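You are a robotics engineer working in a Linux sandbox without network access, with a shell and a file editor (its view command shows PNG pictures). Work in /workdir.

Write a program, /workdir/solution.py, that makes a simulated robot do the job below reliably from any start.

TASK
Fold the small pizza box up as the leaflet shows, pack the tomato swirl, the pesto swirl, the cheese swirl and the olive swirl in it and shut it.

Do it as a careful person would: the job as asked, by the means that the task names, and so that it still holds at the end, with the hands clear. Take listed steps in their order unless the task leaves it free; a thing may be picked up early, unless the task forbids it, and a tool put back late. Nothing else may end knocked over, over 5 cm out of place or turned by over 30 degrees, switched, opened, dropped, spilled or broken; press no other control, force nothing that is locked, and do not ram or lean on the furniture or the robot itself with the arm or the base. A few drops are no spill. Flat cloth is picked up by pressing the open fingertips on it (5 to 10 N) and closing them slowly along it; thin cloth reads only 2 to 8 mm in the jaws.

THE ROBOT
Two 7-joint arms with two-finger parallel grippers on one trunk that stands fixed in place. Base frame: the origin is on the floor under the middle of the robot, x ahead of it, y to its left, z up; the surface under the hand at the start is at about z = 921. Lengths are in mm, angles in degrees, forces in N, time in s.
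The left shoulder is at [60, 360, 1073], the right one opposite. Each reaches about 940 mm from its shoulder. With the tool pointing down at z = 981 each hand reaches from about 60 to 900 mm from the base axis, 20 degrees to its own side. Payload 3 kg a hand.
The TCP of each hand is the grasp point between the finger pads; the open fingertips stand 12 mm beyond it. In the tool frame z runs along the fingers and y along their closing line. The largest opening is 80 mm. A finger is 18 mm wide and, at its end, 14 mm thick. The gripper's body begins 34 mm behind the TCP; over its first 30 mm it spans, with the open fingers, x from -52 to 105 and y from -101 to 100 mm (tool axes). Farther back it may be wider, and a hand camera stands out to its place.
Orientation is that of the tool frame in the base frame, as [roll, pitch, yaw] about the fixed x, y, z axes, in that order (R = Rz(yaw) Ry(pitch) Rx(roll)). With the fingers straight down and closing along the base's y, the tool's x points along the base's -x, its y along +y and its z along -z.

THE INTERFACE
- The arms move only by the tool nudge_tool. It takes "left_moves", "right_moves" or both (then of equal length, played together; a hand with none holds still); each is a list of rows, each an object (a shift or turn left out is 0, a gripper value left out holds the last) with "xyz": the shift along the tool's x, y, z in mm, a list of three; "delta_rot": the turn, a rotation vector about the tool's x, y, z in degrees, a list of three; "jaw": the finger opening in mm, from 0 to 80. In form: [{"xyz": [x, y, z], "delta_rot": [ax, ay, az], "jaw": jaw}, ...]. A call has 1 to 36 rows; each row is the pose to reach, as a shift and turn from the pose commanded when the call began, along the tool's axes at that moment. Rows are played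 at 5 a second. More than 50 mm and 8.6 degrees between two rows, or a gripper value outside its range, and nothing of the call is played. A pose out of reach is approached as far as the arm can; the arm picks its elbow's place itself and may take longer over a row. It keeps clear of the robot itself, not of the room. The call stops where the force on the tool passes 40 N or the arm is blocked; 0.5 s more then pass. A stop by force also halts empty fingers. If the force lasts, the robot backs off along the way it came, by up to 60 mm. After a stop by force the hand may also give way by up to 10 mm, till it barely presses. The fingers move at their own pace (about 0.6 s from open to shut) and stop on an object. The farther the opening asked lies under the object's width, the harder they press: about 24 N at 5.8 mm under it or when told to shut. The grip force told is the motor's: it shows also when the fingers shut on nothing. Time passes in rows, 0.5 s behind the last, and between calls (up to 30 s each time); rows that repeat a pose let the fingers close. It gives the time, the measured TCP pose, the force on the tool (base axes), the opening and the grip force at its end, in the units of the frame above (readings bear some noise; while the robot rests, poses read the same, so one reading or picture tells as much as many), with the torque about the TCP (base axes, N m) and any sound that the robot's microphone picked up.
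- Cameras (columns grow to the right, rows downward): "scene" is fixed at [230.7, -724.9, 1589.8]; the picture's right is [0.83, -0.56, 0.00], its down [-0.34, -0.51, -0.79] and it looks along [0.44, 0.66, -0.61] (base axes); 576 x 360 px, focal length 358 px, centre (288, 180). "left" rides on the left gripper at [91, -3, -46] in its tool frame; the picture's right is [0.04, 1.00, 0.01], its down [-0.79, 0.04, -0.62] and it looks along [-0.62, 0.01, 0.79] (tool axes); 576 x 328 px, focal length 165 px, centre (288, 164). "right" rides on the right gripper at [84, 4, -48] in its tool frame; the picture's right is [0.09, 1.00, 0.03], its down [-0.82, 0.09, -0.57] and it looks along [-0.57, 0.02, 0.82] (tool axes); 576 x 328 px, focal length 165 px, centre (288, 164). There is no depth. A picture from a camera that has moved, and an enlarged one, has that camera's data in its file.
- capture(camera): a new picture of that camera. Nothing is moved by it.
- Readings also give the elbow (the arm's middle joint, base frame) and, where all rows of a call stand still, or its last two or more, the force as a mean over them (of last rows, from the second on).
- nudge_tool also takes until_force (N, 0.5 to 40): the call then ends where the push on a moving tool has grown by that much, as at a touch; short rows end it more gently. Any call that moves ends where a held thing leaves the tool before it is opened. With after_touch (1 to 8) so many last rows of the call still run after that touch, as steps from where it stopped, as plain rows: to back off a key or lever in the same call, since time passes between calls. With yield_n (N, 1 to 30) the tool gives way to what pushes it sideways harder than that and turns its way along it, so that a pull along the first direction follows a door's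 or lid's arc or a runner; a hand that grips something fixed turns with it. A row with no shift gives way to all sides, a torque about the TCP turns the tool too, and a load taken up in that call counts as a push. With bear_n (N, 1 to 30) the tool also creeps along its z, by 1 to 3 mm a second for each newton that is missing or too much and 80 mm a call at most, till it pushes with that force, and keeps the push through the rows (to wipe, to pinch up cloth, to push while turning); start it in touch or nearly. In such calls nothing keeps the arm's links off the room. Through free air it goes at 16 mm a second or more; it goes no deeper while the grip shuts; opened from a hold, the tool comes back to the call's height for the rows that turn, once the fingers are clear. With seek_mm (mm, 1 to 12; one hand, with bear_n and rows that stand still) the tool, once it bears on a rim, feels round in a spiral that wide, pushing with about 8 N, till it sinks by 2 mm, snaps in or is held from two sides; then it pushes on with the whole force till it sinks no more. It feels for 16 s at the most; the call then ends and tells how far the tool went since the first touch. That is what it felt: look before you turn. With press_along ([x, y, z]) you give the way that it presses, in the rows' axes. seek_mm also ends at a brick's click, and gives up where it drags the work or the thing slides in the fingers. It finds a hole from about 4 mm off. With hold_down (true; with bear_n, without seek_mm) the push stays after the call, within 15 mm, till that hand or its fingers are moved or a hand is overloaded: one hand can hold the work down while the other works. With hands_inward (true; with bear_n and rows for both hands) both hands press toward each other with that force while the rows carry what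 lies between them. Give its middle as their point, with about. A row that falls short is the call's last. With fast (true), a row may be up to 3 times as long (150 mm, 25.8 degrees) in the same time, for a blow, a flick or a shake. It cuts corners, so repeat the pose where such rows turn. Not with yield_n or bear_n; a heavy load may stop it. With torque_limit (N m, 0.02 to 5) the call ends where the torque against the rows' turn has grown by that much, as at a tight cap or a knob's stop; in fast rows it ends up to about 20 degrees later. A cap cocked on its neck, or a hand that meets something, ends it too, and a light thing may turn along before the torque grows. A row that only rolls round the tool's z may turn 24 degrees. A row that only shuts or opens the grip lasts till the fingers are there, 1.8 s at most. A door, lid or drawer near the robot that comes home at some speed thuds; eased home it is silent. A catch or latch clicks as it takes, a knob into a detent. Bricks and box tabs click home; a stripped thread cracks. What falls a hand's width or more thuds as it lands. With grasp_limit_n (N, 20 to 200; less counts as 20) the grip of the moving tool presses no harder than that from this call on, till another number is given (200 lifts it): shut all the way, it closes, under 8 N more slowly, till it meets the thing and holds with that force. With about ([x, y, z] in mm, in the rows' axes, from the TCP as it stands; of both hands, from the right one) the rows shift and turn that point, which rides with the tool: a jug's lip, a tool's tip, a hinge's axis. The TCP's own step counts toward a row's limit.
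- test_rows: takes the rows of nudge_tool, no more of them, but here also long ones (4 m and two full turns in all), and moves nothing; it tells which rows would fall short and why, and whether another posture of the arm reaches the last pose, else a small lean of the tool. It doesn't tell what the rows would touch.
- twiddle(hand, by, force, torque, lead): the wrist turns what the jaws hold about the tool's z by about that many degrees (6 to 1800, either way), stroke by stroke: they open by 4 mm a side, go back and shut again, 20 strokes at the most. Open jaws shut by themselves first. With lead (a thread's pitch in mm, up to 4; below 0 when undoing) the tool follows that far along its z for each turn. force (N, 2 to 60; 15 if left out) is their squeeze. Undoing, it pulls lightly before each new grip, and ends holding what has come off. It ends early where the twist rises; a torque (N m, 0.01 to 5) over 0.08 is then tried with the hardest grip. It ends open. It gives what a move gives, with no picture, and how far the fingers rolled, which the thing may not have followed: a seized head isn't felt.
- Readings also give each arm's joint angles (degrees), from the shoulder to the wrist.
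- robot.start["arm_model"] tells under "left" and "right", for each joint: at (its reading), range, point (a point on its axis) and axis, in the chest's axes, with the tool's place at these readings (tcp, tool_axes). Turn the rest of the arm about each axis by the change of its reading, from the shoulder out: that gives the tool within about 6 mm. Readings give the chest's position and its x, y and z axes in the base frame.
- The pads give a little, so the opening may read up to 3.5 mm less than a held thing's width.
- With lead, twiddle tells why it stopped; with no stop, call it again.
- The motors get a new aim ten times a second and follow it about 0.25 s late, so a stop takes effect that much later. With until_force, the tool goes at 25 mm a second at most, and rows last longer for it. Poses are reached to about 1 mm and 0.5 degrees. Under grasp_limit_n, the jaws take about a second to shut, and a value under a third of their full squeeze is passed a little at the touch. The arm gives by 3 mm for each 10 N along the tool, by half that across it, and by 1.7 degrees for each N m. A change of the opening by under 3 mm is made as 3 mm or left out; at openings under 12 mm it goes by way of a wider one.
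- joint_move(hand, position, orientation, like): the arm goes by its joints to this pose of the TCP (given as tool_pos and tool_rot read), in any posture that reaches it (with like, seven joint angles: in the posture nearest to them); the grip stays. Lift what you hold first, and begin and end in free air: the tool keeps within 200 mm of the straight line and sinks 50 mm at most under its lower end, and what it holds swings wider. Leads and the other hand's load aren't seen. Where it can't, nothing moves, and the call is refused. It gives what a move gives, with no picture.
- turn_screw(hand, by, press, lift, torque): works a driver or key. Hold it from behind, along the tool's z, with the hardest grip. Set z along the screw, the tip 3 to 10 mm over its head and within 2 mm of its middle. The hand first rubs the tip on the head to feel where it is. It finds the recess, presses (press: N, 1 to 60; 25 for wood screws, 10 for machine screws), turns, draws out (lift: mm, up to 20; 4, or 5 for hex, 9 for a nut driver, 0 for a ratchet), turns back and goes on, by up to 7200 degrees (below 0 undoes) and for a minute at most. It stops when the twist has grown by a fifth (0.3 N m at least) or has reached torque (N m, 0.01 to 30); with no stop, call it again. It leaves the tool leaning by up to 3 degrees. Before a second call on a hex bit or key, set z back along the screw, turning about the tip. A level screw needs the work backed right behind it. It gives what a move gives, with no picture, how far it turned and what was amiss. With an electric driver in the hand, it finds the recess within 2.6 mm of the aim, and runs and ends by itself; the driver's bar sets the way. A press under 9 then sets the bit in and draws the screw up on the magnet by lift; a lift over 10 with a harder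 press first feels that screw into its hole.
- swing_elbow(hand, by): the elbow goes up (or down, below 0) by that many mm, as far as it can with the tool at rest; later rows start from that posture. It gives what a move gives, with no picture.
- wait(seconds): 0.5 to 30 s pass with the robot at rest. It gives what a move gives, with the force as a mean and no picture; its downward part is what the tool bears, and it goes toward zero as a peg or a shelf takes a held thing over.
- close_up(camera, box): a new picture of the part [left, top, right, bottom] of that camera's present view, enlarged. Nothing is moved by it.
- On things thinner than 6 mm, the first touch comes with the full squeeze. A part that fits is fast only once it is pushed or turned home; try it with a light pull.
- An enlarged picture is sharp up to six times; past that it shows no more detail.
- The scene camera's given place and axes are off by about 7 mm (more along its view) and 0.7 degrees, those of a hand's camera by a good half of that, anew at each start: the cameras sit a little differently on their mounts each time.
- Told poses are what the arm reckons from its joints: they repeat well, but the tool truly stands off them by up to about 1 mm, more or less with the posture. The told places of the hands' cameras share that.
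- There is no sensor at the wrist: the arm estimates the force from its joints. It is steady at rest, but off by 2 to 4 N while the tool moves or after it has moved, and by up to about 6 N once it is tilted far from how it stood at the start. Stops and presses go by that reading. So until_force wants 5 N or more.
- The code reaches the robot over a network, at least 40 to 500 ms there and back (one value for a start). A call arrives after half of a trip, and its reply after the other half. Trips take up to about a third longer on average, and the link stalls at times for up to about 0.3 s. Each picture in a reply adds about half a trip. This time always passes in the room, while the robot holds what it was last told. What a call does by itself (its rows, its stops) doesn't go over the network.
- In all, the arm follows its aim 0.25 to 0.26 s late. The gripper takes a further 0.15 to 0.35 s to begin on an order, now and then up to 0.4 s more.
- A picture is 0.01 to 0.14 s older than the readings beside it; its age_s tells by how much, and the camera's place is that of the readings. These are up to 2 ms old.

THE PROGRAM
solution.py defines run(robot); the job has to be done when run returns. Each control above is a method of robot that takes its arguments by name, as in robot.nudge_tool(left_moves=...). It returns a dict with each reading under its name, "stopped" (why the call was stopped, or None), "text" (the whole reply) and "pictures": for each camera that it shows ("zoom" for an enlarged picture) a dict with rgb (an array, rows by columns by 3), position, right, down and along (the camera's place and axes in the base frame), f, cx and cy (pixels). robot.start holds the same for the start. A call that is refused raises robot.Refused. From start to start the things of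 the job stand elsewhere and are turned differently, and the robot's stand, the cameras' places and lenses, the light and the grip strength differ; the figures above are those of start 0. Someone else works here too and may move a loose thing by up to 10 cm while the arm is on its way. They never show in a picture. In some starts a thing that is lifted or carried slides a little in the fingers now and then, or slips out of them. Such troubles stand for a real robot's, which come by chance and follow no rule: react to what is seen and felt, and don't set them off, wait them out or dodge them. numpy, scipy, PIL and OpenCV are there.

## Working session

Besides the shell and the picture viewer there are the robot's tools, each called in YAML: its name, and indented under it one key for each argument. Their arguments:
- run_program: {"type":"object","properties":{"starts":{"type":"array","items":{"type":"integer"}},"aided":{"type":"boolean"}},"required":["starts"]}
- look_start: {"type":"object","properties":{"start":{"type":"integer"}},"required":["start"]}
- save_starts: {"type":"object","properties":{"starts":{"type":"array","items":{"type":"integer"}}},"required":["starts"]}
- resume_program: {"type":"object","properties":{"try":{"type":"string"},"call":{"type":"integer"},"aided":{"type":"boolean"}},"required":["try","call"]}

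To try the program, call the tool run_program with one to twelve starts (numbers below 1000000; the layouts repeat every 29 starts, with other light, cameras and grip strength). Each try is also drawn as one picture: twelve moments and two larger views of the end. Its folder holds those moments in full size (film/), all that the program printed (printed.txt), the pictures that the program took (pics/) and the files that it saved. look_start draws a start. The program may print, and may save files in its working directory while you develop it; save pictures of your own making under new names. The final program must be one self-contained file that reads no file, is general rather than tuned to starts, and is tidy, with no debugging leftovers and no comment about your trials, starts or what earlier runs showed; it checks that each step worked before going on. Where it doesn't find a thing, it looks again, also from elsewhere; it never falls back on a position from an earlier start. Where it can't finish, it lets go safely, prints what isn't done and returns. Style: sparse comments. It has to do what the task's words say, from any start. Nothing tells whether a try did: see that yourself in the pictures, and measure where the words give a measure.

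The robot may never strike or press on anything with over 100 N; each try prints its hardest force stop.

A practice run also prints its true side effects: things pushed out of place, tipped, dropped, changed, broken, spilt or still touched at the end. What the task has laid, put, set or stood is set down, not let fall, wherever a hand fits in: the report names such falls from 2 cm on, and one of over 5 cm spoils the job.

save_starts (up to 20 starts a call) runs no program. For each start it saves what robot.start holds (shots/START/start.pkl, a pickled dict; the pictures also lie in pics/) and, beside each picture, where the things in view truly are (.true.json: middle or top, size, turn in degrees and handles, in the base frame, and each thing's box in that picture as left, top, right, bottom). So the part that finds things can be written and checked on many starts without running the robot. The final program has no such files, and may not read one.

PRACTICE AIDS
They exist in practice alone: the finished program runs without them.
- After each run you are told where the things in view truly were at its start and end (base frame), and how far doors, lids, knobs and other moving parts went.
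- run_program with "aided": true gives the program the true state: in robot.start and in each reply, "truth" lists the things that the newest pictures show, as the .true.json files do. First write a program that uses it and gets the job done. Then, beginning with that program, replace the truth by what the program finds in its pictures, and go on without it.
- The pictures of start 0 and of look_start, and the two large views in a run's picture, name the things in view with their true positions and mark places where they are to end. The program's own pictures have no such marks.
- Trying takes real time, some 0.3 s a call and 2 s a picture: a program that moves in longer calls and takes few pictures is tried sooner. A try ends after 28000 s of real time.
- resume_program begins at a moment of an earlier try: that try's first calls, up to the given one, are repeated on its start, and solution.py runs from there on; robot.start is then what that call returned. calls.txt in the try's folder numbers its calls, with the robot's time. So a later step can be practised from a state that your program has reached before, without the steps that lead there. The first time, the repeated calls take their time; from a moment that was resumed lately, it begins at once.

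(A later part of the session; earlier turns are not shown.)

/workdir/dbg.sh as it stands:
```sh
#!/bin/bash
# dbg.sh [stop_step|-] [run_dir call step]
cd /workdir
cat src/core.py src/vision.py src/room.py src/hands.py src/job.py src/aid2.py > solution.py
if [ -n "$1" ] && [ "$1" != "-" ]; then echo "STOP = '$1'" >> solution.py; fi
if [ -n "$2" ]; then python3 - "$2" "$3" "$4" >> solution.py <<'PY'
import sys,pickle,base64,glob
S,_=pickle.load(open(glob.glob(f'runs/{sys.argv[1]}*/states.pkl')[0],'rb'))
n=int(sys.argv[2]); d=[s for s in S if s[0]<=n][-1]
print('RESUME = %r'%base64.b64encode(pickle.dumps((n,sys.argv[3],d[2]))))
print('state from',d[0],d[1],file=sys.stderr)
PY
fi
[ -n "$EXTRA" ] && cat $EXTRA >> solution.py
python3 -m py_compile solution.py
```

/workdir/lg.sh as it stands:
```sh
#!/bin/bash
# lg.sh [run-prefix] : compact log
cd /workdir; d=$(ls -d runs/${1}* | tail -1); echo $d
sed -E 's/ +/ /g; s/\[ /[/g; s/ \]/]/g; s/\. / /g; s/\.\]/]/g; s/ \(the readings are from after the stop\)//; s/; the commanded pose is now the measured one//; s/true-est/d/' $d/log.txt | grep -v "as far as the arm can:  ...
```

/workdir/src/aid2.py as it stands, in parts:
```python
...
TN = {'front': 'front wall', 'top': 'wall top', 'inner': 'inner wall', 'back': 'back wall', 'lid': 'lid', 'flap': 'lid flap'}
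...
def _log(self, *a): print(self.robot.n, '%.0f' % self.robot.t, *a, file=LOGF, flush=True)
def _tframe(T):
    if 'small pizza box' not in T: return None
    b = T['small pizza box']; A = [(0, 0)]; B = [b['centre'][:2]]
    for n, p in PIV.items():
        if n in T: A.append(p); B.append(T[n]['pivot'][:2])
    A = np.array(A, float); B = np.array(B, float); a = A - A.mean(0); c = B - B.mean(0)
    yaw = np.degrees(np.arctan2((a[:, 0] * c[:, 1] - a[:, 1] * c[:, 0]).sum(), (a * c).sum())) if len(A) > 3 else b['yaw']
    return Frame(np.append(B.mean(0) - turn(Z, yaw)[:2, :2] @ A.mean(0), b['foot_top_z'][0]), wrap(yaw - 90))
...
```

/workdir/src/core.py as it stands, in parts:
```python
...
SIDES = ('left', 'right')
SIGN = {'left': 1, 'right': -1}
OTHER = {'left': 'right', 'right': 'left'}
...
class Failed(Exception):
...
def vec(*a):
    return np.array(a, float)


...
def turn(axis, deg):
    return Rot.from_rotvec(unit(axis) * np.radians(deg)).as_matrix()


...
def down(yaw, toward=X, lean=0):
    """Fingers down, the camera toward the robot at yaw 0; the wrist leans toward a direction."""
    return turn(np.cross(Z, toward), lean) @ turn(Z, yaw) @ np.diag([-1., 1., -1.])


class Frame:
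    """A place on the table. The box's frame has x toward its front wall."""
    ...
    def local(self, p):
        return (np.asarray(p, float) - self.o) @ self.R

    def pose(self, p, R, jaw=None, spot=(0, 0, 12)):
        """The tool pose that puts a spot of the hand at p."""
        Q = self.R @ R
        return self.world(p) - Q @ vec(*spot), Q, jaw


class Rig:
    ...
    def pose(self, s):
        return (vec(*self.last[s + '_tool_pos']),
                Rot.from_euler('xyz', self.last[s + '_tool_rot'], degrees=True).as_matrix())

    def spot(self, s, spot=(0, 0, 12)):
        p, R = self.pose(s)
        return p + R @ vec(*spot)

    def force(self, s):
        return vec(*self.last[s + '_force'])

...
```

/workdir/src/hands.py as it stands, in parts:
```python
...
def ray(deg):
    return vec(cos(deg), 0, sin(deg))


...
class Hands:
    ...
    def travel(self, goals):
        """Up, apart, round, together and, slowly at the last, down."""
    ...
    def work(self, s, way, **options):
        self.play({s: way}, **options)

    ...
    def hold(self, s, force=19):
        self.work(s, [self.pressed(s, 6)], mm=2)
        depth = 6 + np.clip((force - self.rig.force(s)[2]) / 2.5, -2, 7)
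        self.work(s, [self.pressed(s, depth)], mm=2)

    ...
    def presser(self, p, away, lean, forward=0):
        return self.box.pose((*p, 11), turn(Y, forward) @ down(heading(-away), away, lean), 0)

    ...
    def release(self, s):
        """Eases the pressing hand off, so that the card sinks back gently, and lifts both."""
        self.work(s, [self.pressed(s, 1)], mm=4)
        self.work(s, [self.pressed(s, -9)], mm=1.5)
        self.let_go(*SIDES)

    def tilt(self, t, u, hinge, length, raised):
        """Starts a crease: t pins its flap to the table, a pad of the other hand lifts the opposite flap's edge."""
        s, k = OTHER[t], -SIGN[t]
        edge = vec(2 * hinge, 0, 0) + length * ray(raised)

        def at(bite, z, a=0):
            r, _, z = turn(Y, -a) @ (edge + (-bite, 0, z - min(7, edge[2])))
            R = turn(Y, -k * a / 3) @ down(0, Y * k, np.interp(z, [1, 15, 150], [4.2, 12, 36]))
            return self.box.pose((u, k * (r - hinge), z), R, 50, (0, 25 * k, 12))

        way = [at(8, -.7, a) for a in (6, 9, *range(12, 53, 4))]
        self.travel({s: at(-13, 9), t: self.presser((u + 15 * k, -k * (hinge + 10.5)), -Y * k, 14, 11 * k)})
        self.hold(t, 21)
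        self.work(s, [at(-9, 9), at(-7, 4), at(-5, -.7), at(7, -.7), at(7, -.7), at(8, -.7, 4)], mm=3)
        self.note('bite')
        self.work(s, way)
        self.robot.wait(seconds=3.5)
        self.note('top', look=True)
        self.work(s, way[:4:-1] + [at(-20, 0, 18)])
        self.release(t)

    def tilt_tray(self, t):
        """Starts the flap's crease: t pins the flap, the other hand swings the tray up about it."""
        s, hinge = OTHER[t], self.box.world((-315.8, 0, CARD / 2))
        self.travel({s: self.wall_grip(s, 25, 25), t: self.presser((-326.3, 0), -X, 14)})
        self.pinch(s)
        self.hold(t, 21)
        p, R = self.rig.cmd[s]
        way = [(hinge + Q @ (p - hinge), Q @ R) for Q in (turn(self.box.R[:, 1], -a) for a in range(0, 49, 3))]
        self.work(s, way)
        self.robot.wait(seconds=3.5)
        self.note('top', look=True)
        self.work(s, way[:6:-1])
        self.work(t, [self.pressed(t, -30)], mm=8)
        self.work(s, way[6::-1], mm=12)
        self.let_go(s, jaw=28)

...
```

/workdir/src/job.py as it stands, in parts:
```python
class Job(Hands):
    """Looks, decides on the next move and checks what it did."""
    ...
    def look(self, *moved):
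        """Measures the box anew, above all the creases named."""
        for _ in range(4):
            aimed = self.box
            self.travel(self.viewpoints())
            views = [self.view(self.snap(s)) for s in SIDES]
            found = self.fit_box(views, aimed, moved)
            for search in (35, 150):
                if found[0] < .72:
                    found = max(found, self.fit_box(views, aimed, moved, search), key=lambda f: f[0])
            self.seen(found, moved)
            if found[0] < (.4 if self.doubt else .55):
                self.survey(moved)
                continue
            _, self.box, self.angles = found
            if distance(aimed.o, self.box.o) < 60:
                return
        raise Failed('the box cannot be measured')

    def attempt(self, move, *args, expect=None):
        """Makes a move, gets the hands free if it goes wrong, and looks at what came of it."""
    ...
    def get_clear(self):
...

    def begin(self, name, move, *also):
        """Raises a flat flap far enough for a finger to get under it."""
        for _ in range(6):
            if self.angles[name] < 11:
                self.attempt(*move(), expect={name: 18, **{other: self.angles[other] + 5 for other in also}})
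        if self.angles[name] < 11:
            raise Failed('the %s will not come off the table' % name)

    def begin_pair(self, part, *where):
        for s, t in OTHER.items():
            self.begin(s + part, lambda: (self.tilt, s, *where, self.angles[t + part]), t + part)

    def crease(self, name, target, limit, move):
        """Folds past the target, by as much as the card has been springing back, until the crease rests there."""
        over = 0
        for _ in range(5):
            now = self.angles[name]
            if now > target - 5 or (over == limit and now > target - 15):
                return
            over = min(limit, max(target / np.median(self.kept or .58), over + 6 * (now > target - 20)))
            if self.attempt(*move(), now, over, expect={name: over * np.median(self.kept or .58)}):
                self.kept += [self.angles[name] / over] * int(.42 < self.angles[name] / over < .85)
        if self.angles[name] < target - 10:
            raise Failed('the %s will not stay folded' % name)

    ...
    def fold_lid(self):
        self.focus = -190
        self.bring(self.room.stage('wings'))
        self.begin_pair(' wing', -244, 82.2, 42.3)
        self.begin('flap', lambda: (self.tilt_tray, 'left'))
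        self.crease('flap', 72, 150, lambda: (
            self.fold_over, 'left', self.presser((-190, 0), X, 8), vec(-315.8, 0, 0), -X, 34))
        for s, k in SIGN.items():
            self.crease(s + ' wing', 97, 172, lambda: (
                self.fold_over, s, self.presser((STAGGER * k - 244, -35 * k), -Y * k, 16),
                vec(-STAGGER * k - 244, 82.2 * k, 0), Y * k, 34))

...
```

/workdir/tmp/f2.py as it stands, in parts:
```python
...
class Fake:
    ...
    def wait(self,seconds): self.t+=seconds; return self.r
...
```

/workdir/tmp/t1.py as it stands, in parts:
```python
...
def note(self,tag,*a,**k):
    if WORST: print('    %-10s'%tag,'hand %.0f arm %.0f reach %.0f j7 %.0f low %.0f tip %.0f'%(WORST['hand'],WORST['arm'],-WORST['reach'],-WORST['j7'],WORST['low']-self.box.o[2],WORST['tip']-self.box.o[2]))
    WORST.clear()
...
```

```bash
cd /workdir; for s in 2951 2938 2932; do ./lg.sh 093_start$s 190 | awk '/height|calibrated/{print} /==== fold_sides/{f=1} f' | grep -v "elbow" | head -14; done
```

```text
11 17 height [915.4]
56 117 height [915 915.2]
75 154 calibrated [435.3 -93.2 -35.6 -0.3 1.6 1 0.1 -0.2 -0.3 1 -4 0.8 -0.1 0.2 0.5] [95.1 87.4 72.5 83.3 84.1 75.8 84.4 78.9]
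80 163 ==== fold_sides
80 163 >> tilt left 0 86 51 0 left side
85 178 bite | l [-13.9 101.1 5.1] F [-1 6 15] j0.0 | r [-0.1 -108.1 18.7] F [-1 -12 3] j52.5
88 185 top | l [-13.7 101 5.1] F [-1 6 16] j0.0 | d [1.1 2.4 -0.1] -0.4
95 197 SEEN 0.88 [435.8 -93.3 915.1] -35.7 d [-0.2 -1 -0.1] -0.4 *ls -1/-0 *rs -1/0
95 197 >> tilt left 0 86 51 -1 left side
100 211 bite | l [-13.8 100.2 5.2] F [-3 7 18] j0.0 | r [-0.1 -108.3 18.5] F [1 -13 0] j52.5
103 219 top | l [-13.6 100.2 5.2] F [-3 4 18] j0.0 | d [1.1 2.3 -0.1] -0.4
110 230 SEEN 0.90 [435.7 -93 915.1] -35.6 d [-0.1 -1.1 -0.1] -0.5 *ls -2/-0 *rs -1/-0
110 230 >> tilt left 0 86 51 -1 left side
116 246 bite | l [-13.9 100 5.2] F [-3 6 19] j0.0 | r [0.2 -108.3 17.7] F [2 -12 1] j52.9
11 19 height [932.1]
48 111 height [931.3 932.1]
67 149 calibrated [467.6 -74.2 -36.9 0.6 2.6 -0.1 -0.1 0.1 0.1 2.2 -3.9 -1.2 -0.3 -0.1 -0.3] [89.1 86.5 84.4 86.2 93.5 79 91.7 79]
72 159 ==== fold_sides
72 159 >> tilt left 0 86 51 0 left side
77 174 bite | l [-14.2 100.5 5] F [-2 8 16] j0.0 | r [0.5 -107.9 17.8] F [3 -12 0] j50.9
78 ! stopped in row 7 (left hand): the force on the tool passed its limit at 40 N
 PRINT A move failed: a hand was stopped
79 176 failed | l [-13.8 100.5 7.2] F [0 0 4] j0.0 | r [1.7 -94.2 84.4] F [1 -1 1] j49.6 | d [0.1 3.9 0.3] -0.1
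83 185 SEEN 0.84 [469.7 -71.1 931.7] -36.8 d [0.2 0.2 0.3] -0.2 *ls -1/-0 *rs -1/0
83 185 >> tilt left 0 86 51 -1 left side
88 200 bite | l [-13.8 101.5 5.1] F [-2 6 16] j0.0 | r [0 -107.7 18.1] F [3 -12 -1] j50.8
91 208 top | l [-13.6 101.6 5.1] F [-2 5 17] j0.0 | d [1.5 3.7 0.3] -0.1
98 220 SEEN 0.83 [470.7 -70.2 931.7] -36.8 d [-0.2 0.2 0.3] 0.0 *ls -0/0 *rs -0/0
11 19 height [929.8]
55 126 height [929.8 929.7]
72 161 calibrated [503.6 -7.2 -35.6 2.2 2.3 -3.3 -0 -0.3 0.3 1.1 2.9 1.8 0.1 0.2 -0.2] [70.8 89.9 78.1 79.2 93.7 87.8 87.8 77.9]
77 171 ==== fold_sides
77 171 >> tilt left 0 86 51 0 left side
82 186 bite | l [-13.9 101.2 5.3] F [-3 5 16] j0.0 | r [0.7 -108 18.6] F [1 -9 -2] j51.6
85 193 top | l [-13.9 100.9 5.3] F [-4 4 16] j0.0 | d [0 2.9 0.2] -0.3
92 205 SEEN 0.89 [503.7 -7 929.8] -35.5 d [-0.7 -0.2 0.2] -0.5 *ls -1/0 *rs 1/-0
92 205 >> tilt left 0 86 51 1 left side
97 220 bite | l [-13.6 99.9 5.4] F [-2 4 17] j0.0 | r [0.2 -107.7 17.8] F [1 -10 0] j51.6
100 227 top | l [-13.4 100.1 5.4] F [-3 4 18] j0.0 | d [0.7 3.7 0.2] -0.2
108 240 SEEN 0.88 [504.5 -6.5 929.8] -35.3 d [-1.1 0.1 0.2] -0.4 *ls -1/-0 *rs 2/0
108 240 >> tilt left 0 86 51 2 left side
113 255 bite | l [-13.9 100.4 5.3] F [-4 6 17] j0.0 | r [0.4 -107.9 18.4] F [-0 -7 -0] j51.6
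```

```bash
cd /workdir && for s in 2947 2933 2946 2940 2949 2945 2948; do ./lg.sh 093_start$s 170 | awk '/^runs/{print} /height/{print} /==== fold_sides/{f=1} /fold_over/{f=0} f' | grep -E "runs|bite|top" | head -8; done
```

```text
runs/093_start2947
75 168 bite | l [-13.6 100.7 4.7] F [-4 4 17] j0.0 | r [-0.7 -106.9 18.3] F [0 -11 -0] j52.8
78 176 top | l [-13.4 100.7 4.7] F [-4 3 17] j0.0 | d [2.9 3.7 0.2] -0.3
90 203 bite | l [-13.8 100.4 4.9] F [-3 4 17] j0.0 | r [-0 -107.6 18.2] F [1 -9 -1] j52.4
93 210 top | l [-13.6 100.6 4.9] F [-3 2 17] j0.0 | d [2.2 3.1 0.2] 0.1
105 239 bite | l [-13.9 100 4.8] F [-4 3 17] j0.0 | r [-0.2 -107.6 17.7] F [-0 -11 0] j52.4
108 247 top | l [-13.8 100.1 4.8] F [-3 2 17] j0.0 | d [2.6 3.3 0.2] -0.0
120 274 bite | l [-13.1 99.6 4.8] F [-3 3 17] j0.0 | r [0.8 -107.6 18] F [-1 -9 -1] j52.0
runs/093_start2933
66 169 bite | l [-13.7 100.9 5.5] F [1 5 14] j0.0 | r [0.8 -107 18.1] F [-1 -10 -1] j51.6
69 177 top | l [-13.6 100.6 5.4] F [1 4 14] j0.0 | d [1.8 3.6 -0.3] 0.4
82 209 bite | l [-14.2 100.3 5.4] F [-1 2 14] j0.0 | r [0.4 -108 18.9] F [-1 -10 -1] j51.8
85 217 top | l [-13.5 99.5 5.8] F [-0 0 15] j0.0 | d [2.2 33.8 0.7] 1.1 tilt 50 back 19 ls 50 lw 5 rs 7
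97 248 bite | l [-0.3 101.6 31.2] F [1 2 -1] j50.5 | r [15.4 -97.3 5.2] F [-5 -4 20] j0.0
100 257 top | r [15.5 -97.4 5.4] F [-5 -4 20] j0.0 | d [0.4 -28.6 0.7] 0.3 tilt 48 front 2 back 4 ls 35 rs 47
runs/093_start2946
75 162 bite | l [-13.8 100.2 5.3] F [-3 5 16] j0.0 | r [-0.3 -107.4 17.9] F [-1 -9 -0] j51.2
78 169 top | l [-13.7 101.5 5.4] F [-2 6 15] j0.0 | d [2.8 29.3 0.6] 1.0 tilt 44 front 2 back 15 ls 44 lw 5 rs 29
90 195 bite | l [0.1 105 23.2] F [-1 3 -1] j50.0 | r [15 -96.9 5.5] F [-6 -4 20] j0.0
93 202 top | r [15.3 -96.1 6] F [-6 -0 20] j0.0 | d [2.2 -26 0.6] -0.2 tilt 47 front 2 back 16 ls 30 rs 47
runs/093_start2940
74 182 bite | l [-13.7 101.2 5.6] F [0 8 16] j0.0 | r [0.1 -108 18] F [1 -10 -1] j51.2
77 190 top | l [-13.6 101.3 5.6] F [1 7 16] j0.0 | d [2.6 3.4 -0.7] 0.3
89 219 bite | l [-13.8 100.9 5.4] F [-1 9 18] j0.0 | r [0.5 -108.3 17.9] F [1 -9 0] j51.2
92 227 top | l [-13.5 101.5 5.6] F [-1 10 19] j0.0 | d [2.3 29.9 0.3] 0.4 tilt 45 front 2 back 16 ls 45 lw 5 rs 23
104 256 bite | l [0.1 101.5 29] F [1 2 -2] j50.0 | r [15.3 -97.1 5.2] F [-5 -5 18] j0.0
107 263 top | r [15.4 -97.1 5.4] F [-5 -4 18] j0.0 | d [0.3 -29.1 0.3] 0.8 tilt 49 front 2 ls 28 rs 49
runs/093_start2949
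72 151 bite | l [-13.7 100.4 5.4] F [-2 6 16] j0.0 | r [0.7 -107.5 19.1] F [2 -6 -3] j50.9
75 158 top | l [-13.6 100 5.4] F [-2 4 17] j0.0 | d [1.7 3.5 0.3] 0.1
89 187 bite | l [-13.2 101.1 5.6] F [-3 5 15] j0.0 | r [0.1 -107.3 18.4] F [2 -10 -2] j51.2
92 194 top | l [-13.1 101.8 5.6] F [-2 6 15] j0.0 | d [2.2 28.9 0.3] 0.7 tilt 43 back 15 ls 43 rs 29
runs/093_start2945
86 191 bite | l [-14.3 100.6 5] F [-2 4 16] j0.0 | r [0.4 -108.3 17.9] F [1 -10 0] j51.0
89 198 top | l [-13.9 101.8 5] F [-1 6 16] j0.0 | d [1.9 27.1 1.1] 0.3 tilt 42 front 2 back 14 ls 42 lw 4 rs 33
runs/093_start2948
97 200 bite | l [-14.1 100.4 4.8] F [-2 7 14] j0.0 | r [-0.5 -107.8 18.4] F [1 -9 -1] j52.8
100 207 top | l [-14 101.1 4.9] F [-1 8 15] j0.0 | d [2.7 27.2 0.4] 0.2 tilt 43 back 15 ls 43 lw 5 rs 31
```

```bash
cd /workdir && for d in runs/07[0-9]_* runs/093_*; do [ -f $d/log.txt ] && echo "$d: $(grep -E '>> tilt |   top' $d/log.txt | sed -E 's/.*>> tilt (.).* (side|wing)/\1\2/; s/.*top.*tilt ([0-9]+).*/=\1/; s/.*top.*(lw|rw) ([0-9]{2}).*/=w\2/; s/.*top.*/=X/' | tr -d '\n' | sed 's/\([0-9X]\)\([lr]\)/\1 \2/g')"; done
```

```text
runs/070_start1: lwinglwinglwinglwing
runs/071_start1: 
runs/072_start1: lwing=X lwing=39 rwing=36 rwing=37 rwing=37 rwing=38
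runs/073_start1: lwing=X lwing=42 rwing=49=48
runs/074_start1: 
runs/075_start1: 
runs/076_start1: 
runs/077_start1: 
runs/078_start1: 
runs/079_start2903: lside=X lside=X lside=42
runs/079_start2912: lside=X lside=X lsidelside=44 lside=48 lwing=1 lwing=43=48
runs/079_start2920: lside=42 lwing=43=49
runs/079_start2926: lside=X lside=44
runs/093_start2932: lside=X lside=X lside=X lside=X lside=X lside=X
runs/093_start2933: lside=X lside=50 rside=48 lwing=48 rwing=47=49
runs/093_start2935: 
runs/093_start2938: lsidelside=X lsidelsidelside=X lside=X
runs/093_start2940: lside=X lside=45 rside=49 lwing=X lwing=48 rwing=48=49
runs/093_start2945: lside=42 lwing=47 rwing=48=49
runs/093_start2946: lside=44 rside=47 lwing=50 rwing=47 rwing=49 rwing=49 rwing=50=49
runs/093_start2947: lside=X lside=X lside=X lside=X lside=X lside=41 lwing=41=49
runs/093_start2948: lside=43
runs/093_start2949: lside=X lside=43
runs/093_start2951: lside=X lside=X lside=X lside=X lside=X lside=X
runs/093_start2955: 
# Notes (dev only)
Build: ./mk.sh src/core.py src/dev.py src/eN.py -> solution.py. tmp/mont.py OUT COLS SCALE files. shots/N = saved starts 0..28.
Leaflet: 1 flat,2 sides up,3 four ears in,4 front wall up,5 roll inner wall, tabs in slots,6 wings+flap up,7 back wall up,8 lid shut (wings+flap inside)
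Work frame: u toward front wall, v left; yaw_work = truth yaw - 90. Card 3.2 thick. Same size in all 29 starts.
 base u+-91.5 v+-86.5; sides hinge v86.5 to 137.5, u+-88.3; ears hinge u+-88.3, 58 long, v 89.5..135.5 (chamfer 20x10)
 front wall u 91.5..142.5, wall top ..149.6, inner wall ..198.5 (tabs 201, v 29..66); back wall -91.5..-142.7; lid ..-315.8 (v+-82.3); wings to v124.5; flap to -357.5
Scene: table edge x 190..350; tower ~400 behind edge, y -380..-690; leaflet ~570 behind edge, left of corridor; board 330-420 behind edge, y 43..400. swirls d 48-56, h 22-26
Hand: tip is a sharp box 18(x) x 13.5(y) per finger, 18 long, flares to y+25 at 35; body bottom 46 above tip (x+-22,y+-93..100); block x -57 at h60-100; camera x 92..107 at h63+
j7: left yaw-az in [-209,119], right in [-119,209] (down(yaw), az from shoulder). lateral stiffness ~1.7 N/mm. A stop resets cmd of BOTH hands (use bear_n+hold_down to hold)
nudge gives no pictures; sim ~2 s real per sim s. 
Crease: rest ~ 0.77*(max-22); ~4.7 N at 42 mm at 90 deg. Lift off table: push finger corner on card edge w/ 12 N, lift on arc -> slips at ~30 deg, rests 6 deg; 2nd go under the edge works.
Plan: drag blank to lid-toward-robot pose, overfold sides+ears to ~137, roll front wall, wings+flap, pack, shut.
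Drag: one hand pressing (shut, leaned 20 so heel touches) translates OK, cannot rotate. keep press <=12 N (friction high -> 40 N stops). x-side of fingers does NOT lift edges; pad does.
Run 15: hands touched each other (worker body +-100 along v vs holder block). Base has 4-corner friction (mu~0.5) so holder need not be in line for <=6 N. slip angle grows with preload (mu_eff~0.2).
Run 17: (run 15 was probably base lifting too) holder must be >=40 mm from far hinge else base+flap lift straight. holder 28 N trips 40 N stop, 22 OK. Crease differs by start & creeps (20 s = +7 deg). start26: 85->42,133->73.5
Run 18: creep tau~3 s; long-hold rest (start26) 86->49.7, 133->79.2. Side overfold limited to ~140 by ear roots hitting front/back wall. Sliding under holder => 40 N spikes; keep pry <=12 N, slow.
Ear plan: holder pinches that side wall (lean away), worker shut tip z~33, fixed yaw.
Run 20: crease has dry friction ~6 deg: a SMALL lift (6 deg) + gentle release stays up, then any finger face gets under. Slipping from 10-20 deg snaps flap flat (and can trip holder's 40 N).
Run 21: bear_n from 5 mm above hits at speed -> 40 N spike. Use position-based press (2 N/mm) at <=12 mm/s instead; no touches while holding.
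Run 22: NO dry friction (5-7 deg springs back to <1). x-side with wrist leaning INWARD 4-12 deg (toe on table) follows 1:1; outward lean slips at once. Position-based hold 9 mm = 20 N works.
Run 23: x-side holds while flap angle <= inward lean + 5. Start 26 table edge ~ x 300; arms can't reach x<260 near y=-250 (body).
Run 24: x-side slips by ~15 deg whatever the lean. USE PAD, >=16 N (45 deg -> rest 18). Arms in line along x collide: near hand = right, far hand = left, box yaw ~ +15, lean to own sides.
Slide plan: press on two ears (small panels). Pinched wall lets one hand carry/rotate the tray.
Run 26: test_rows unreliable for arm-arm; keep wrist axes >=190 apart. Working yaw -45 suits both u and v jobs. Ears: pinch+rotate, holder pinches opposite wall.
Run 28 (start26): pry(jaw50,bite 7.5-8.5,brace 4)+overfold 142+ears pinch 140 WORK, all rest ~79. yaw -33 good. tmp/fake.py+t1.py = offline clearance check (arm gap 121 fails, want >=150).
Run 29: crease is stiff to ~7 deg then nearly constant moment -> hinges yield one after another (front wall, wall top, inner). Front wall passes between splayed sides (98) and swings ears in -> hold side upright, pull contact outward before inner wall goes below level.
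Run 31: holder lifts tray 14 so pad gets chain edge high -> works. Roll OK; unheld side's ear got dragged to 106 and popped back at 13 N (improve). 'held thing left the tool' stops occur while jaws close on springy card -> ignore.
```

```bash
cd /workdir
cat > tmp/x8.py <<'E'

def run(robot):
    self = Job(robot); g = self.rig; t = 'left'; u, hinge, length, raised = 0, 86.5, 51, 0
    s, k = OTHER[t], -SIGN[t]
    edge = vec(2 * hinge, 0, 0) + length * ray(raised)
    for name, B, J, L, skew in TRIALS:
        def at(bite, z, a=0):
            r, _, z = turn(Y, -a) @ (edge + (-bite, 0, z - min(7, edge[2])))
            R = turn(Y, -k * a * skew) @ down(0, Y * k, np.interp(z, [1, 15, 150], L))
            return self.box.pose((u, k * (r - hinge), z), R, J, (0, J / 2 * k, 12))
        self.travel({s: at(-13, 9), t: self.presser((u + 15 * k, -k * (hinge + 10.5)), -Y * k, 14, 11 * k)})
        self.hold(t, 21); out = []
        def rec(a):
            F = g.force(s) @ self.box.R; tip = self.box.local(g.spot(s, (0, g.last[s + '_opening'] / 2 * k, 12)))
            self.robot.capture(camera='scene'); T = self.robot.fresh
            ls, rs = [T[TN[c]]['now'] if TN[c] in T else np.nan for c in ('left side', 'right side')]
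            tl = T.get('small pizza box', {}).get('tilt', 0)
            out.append('\n      a%d F%.0f,%.0f tip %.1f %.1f ls %.1f rs %.1f tilt %s' % (a, F[1], F[2], tip[1], tip[2], ls, rs, tl))
            return a > 8 and ls < a / 3
        try:
            self.work(s, [at(-9, 9), at(-7, 4), at(-5, -.7), at(B, -.7), at(B, -.7)], mm=3); rec(0)
            self.work(s, [at(B, -.7, 4)], mm=3)
            for A in ((6, 9), (12, 14), (18,), (22,), (26,), (30,)):
                self.work(s, [at(B, -.7, a) for a in A])
                if rec(A[-1]): break
            _log(self, name, *out)
            self.work(s, [at(B, -.7, a) for a in (25, 20, 15, 9, 6, 3, 1) if a < A[-1]] + [at(-10, 0, 1)], mm=12)
            self.release(t)
        except Failed: _log(self, name + ' FAILED', *out); self.get_clear()
        self.robot.capture(camera='scene'); f = _tframe(self.robot.fresh); self.box = Frame((*f.o[:2], self.box.o[2]), f.yaw)
TRIALS = (('cur', 8, 50, (4.2, 12, 36), 1 / 3), ('b4 old', 4, 50, (4.2, 12, 36), 1 / 3), ('b6 const', 6, 50, (4.2, 4.2, 4.2), 0), ('b4 const', 4, 50, (4.2, 4.2, 4.2), 0), ('j76 old', 6, 76, (2.5, 12, 36), 1 / 3))
E
EXTRA=tmp/x8.py ./dbg.sh - 093_start2951 80 fold_sides
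```

```text
state from 80 tilt
```

resume_program:
  try: "093_start2951"
  call: 80
  aided: true

```text
start 2951: the program ran to its end; ended at 289 s after 107 calls; force stops 0; side effects: none; picture: runs/094_start2951/film.png
truly, at the start (base frame, mm): small pizza box middle [649.0, -150.0, 917.0], turned 137.0 degrees; tomato swirl middle [658.0, 110.0, 938.0], turned -72.0 degrees; small pizza box inside top [648.0, -151.0, 918.0], turned 137.0 degrees; pesto swirl middle [669.0, 178.0, 938.0], turned -42.0 degrees; cheese swirl middle [577.0, 215.0, 938.0], turned -45.0 degrees; olive swirl middle [566.0, 137.0, 938.0], turned 67.0 degrees; small pizza box right back ear middle [487.0, -160.0, 917.0], turned to 0.0 degrees (shut 90.0, open 0.0); small pizza box right side middle [566.0, -74.0, 917.0], turned to 0.0 degrees (shut 90.0, open 0.0); small serving board middle [623.0, 147.0, 921.0], turned -102.0 degrees; small pizza box back wall middle [569.0, -236.0, 917.0], turned to -0.0 degrees (shut 90.0, open 0.0); small pizza box right lid wing middle [416.0, -251.0, 917.0], turned to 0.0 degrees (shut 90.0, open 0.0); small pizza box right front ear middle [646.0, 12.0, 917.0], turned to -0.0 degrees (shut 90.0, open 0.0); small pizza box lid middle [493.0, -318.0, 917.0], turned to 0.0 degrees (shut 90.0, open 0.0); small pizza box front wall middle [728.0, -64.0, 917.0], turned to -0.0 degrees (shut 90.0, open 0.0); small pizza box left back ear middle [651.0, -312.0, 917.0], turned to 0.0 degrees (shut 90.0, open 0.0); small pizza box left side middle [731.0, -226.0, 917.0], turned to 0.0 degrees (shut 90.0, open 0.0)
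truly, at the end (base frame, mm): small pizza box middle [435.0, -92.0, 917.0], turned 54.0 degrees; tomato swirl middle [658.0, 110.0, 938.0], turned -72.0 degrees; small pizza box inside top [434.0, -91.0, 918.0], turned 54.0 degrees; pesto swirl middle [669.0, 178.0, 938.0], turned -42.0 degrees; cheese swirl middle [577.0, 215.0, 938.0], turned -45.0 degrees; olive swirl middle [566.0, 137.0, 938.0], turned 67.0 degrees; small pizza box left side middle [369.0, -183.0, 917.0], turned to 0.6 degrees (shut 90.0, open 0.0); small pizza box right side middle [502.0, -2.0, 920.0], turned to 7.3 degrees (shut 90.0, open 0.0); small pizza box right back ear middle [407.0, 67.0, 920.0], turned to 0.5 degrees (shut 90.0, open 0.0); small pizza box left back ear middle [275.0, -113.0, 917.0], turned to 0.3 degrees (shut 90.0, open 0.0); small pizza box left front ear middle [464.0, -252.0, 917.0], turned to 0.0 degrees (shut 90.0, open 0.0); small pizza box right front ear middle [596.0, -72.0, 920.0], turned to 0.1 degrees (shut 90.0, open 0.0); small pizza box back wall middle [341.0, -23.0, 917.0], turned to 0.0 degrees (shut 90.0, open 0.0); small pizza box front wall middle [530.0, -162.0, 917.0], turned to 0.9 degrees (shut 90.0, open 0.0); small pizza box wall top middle [553.0, -179.0, 918.0], turned to -0.1 degrees (shut 90.0, open 0.0); small serving board middle [623.0, 147.0, 921.0], turned -102.0 degrees
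truly, parts that move: small pizza box right back ear turns from 90 (shut) to 0 (open) degrees: 0 at the start, 0 to 0.5 on the way, 0.5 at the end; small pizza box right side turns from 90 (shut) to 0 (open) degrees: 0 at the start, 0 to 28.8 on the way, 7.3 at the end; small pizza box back wall turns from 90 (shut) to 0 (open) degrees: -0 at the start, -0 to 8.7 on the way, 0 at the end; small pizza box right lid wing turns from 90 (shut) to 0 (open) degrees: 0 at the start, 0 to 0 on the way, 0 at the end; small pizza box right front ear turns from 90 (shut) to 0 (open) degrees: -0 at the start, -0 to 0.1 on the way, 0.1 at the end; small pizza box lid turns from 90 (shut) to 0 (open) degrees: 0 at the start, 0 to 0 on the way, -0 at the end; small pizza box front wall turns from 90 (shut) to 0 (open) degrees: -0 at the start, -0 to 1.9 on the way, 0.9 at the end; small pizza box left back ear turns from 90 (shut) to 0 (open) degrees: 0 at the start, 0 to 1.2 on the way, 0.3 at the end
```

```bash
cd /workdir && ./lg.sh 094 200
```

```text
runs/094_start2951
93 182 cur 
 a0 F-17,10 tip -136.6 1.1 ls -0.0 rs -0.0 tilt 0 
 a9 F-12,-1 tip -132.0 32.0 ls 7.1 rs 3.0 tilt 7 
 a14 F-14,2 tip -128.4 50.1 ls 11.1 rs 6.0 tilt 11 
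 a18 F1,1 tip -118.6 65.1 ls -0.0 rs 0.1 tilt 0
98 elbow right [4 -43 22 157 21 61 47] [9 -42 17 157 17 60 50] [-93.1, -360.1, 1361.0]
112 205 b4 old 
 a0 F-12,8 tip -137.3 1.1 ls -0.0 rs -0.1 tilt 0 
 a9 F-5,1 tip -133.4 32.6 ls 7.5 rs 2.3 tilt 8 
 a14 F-7,-1 tip -129.8 51.7 ls 11.8 rs 4.3 tilt 12 
 a18 F1,-1 tip -123.6 66.8 ls -0.0 rs 0.4 tilt 0
134 229 b6 const 
 a0 F-14,11 tip -136.7 1.4 ls -0.0 rs -0.0 tilt 0 
 a9 F-7,1 tip -132.4 33.5 ls 7.6 rs 2.5 tilt 8 
 a14 F-9,2 tip -129.1 51.3 ls 11.8 rs 4.3 tilt 12 
 a18 F-9,1 tip -124.6 66.7 ls 15.5 rs 5.8 tilt 16 
 a22 F-10,2 tip -120.0 80.5 ls 19.2 rs 6.7 tilt 19 
 a26 F-1,-0 tip -109.6 95.2 ls 0.4 rs 0.3 tilt 0
158 254 b4 const 
 a0 F-10,9 tip -137.4 1.3 ls 0.3 rs 0.2 tilt 0 
 a9 F-5,1 tip -133.7 33.1 ls 8.4 rs 0.4 tilt 8 
 a14 F-8,3 tip -130.1 51.9 ls 13.0 rs 1.7 tilt 13 
 a18 F-8,4 tip -125.7 66.5 ls 16.7 rs 2.9 tilt 17 
 a22 F-7,4 tip -120.8 81.3 ls 20.3 rs 4.3 tilt 20 
 a26 F-9,3 tip -114.0 96.8 ls 24.1 rs 5.3 tilt 24 
 a30 F-9,4 tip -107.3 109.9 ls 27.8 rs 5.6 tilt 28
182 280 j76 old 
 a0 F-11,6 tip -136.5 1.0 ls -0.0 rs 0.5 tilt 0 
 a9 F-8,1 tip -132.6 32.7 ls 8.4 rs 0.5 tilt 8 
 a14 F-8,3 tip -128.6 52.4 ls 13.4 rs 0.9 tilt 13 
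 a18 F-8,1 tip -124.2 66.8 ls 17.2 rs 1.9 tilt 17 
 a22 F-4,0 tip -117.8 80.9 ls 21.3 rs 2.9 tilt 21 
 a26 F-3,-0 tip -111.0 95.3 ls 25.1 rs 3.7 tilt 25 
 a30 F-4,-1 tip -103.9 108.6 ls 28.8 rs 4.3 tilt 29
```

```bash
cd /workdir && python3 - <<'E'
s=open('src/hands.py').read()
a=s.index("    def tilt(self"); b=s.index("    def tilt_tray")
s=s[:a]+'''    def tilt(self, t, u, hinge, length, raised):
        """Starts a crease: t pins its flap to the table, a finger of the other hand lifts the opposite flap's edge.

        An edge that lies flat holds on the fingertip's corner only for a low lift with the finger upright.
        """
        s, k = OTHER[t], -SIGN[t]
        edge = vec(2 * hinge, 0, 0) + length * ray(raised)
        bite, top, leans = (7, 52, (4.2, 12, 36)) if raised else (5, 20, (4.2, 3, -3))

        def at(bite, z, a=0):
            r, _, z = turn(Y, -a) @ (edge + (-bite, 0, z - min(7, edge[2])))
            R = turn(Y, -k * max(0, a - 20) / 2) @ down(0, Y * k, np.interp(z, [1, 15, 150], leans))
            return self.box.pose((u, k * (r - hinge), z), R, 50, (0, 25 * k, 12))

        way = [at(bite, -.7, a) for a in (4, 6, 9, *range(12, top + 1, 4))]
        self.travel({s: at(-13, 9), t: self.presser((u + 15 * k, -k * (hinge + 10.5)), -Y * k, 14, 11 * k)})
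        self.hold(t, 21)
        self.work(s, [at(-9, 9), at(-7, 4), at(-5, -.7), at(bite, -.7), at(bite, -.7), way[0]], mm=3)
        self.note('bite')
        self.work(s, way)
        self.robot.wait(seconds=4.5)
        self.note('top', look=True)
        self.work(s, way[:5:-1] + [at(-20, 0, 18)] if raised else way[::-1] + [at(bite, 0, 1), at(-12, 0, 1)])
        self.release(t)

'''+s[b:]
open('src/hands.py','w').write(s)
s=open('src/job.py').read()
a=s.index("    def begin(self"); b=s.index("    def crease(")
s=s[:a]+'''    def begin_pair(self, part, *where):
        """Raises two opposite flaps, each by way of the other, far enough for a finger to get under them."""
        for _ in range(7):
            s, t = sorted(SIDES, key=lambda side: self.angles[side + part])
            if self.angles[s + part] > 11:
                return
            if self.angles[t + part] < 7:
                self.attempt(self.tilt, t, *where, 0)
            raised = max(4, self.angles[t + part])
            self.attempt(self.tilt, s, *where, raised, expect={s + part: 18, t + part: raised + 5})
        raise Failed('the%ss will not come off the table' % part)

'''+s[b:]
s=s.replace("""        self.begin('flap', lambda: (self.tilt_tray, 'left'))
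""","""        for _ in range(4):
            if self.angles['flap'] < 11:
                self.attempt(self.tilt_tray, 'left', expect={'flap': 18})
        if self.angles['flap'] < 11:
            raise Failed('the flap will not come off the table')
""")
open('src/job.py','w').write(s)
E
cat tmp/f3.py | head -70; ./dbg.sh fold_sides 093_start2951 80 fold_sides
```

```text
exec(open('/workdir/tmp/f2.py').read())
RO=pickle.load(open('/workdir/tmp/rooms.pkl','rb'))
def room(n): e,p,b,s=RO[n]; return Room(Frame(*e),p,b)
if __name__=='__main__':
    for n in map(int,sys.argv[2:]): print(n); whole(room(n),int(sys.argv[1]))state from 80 tilt
```

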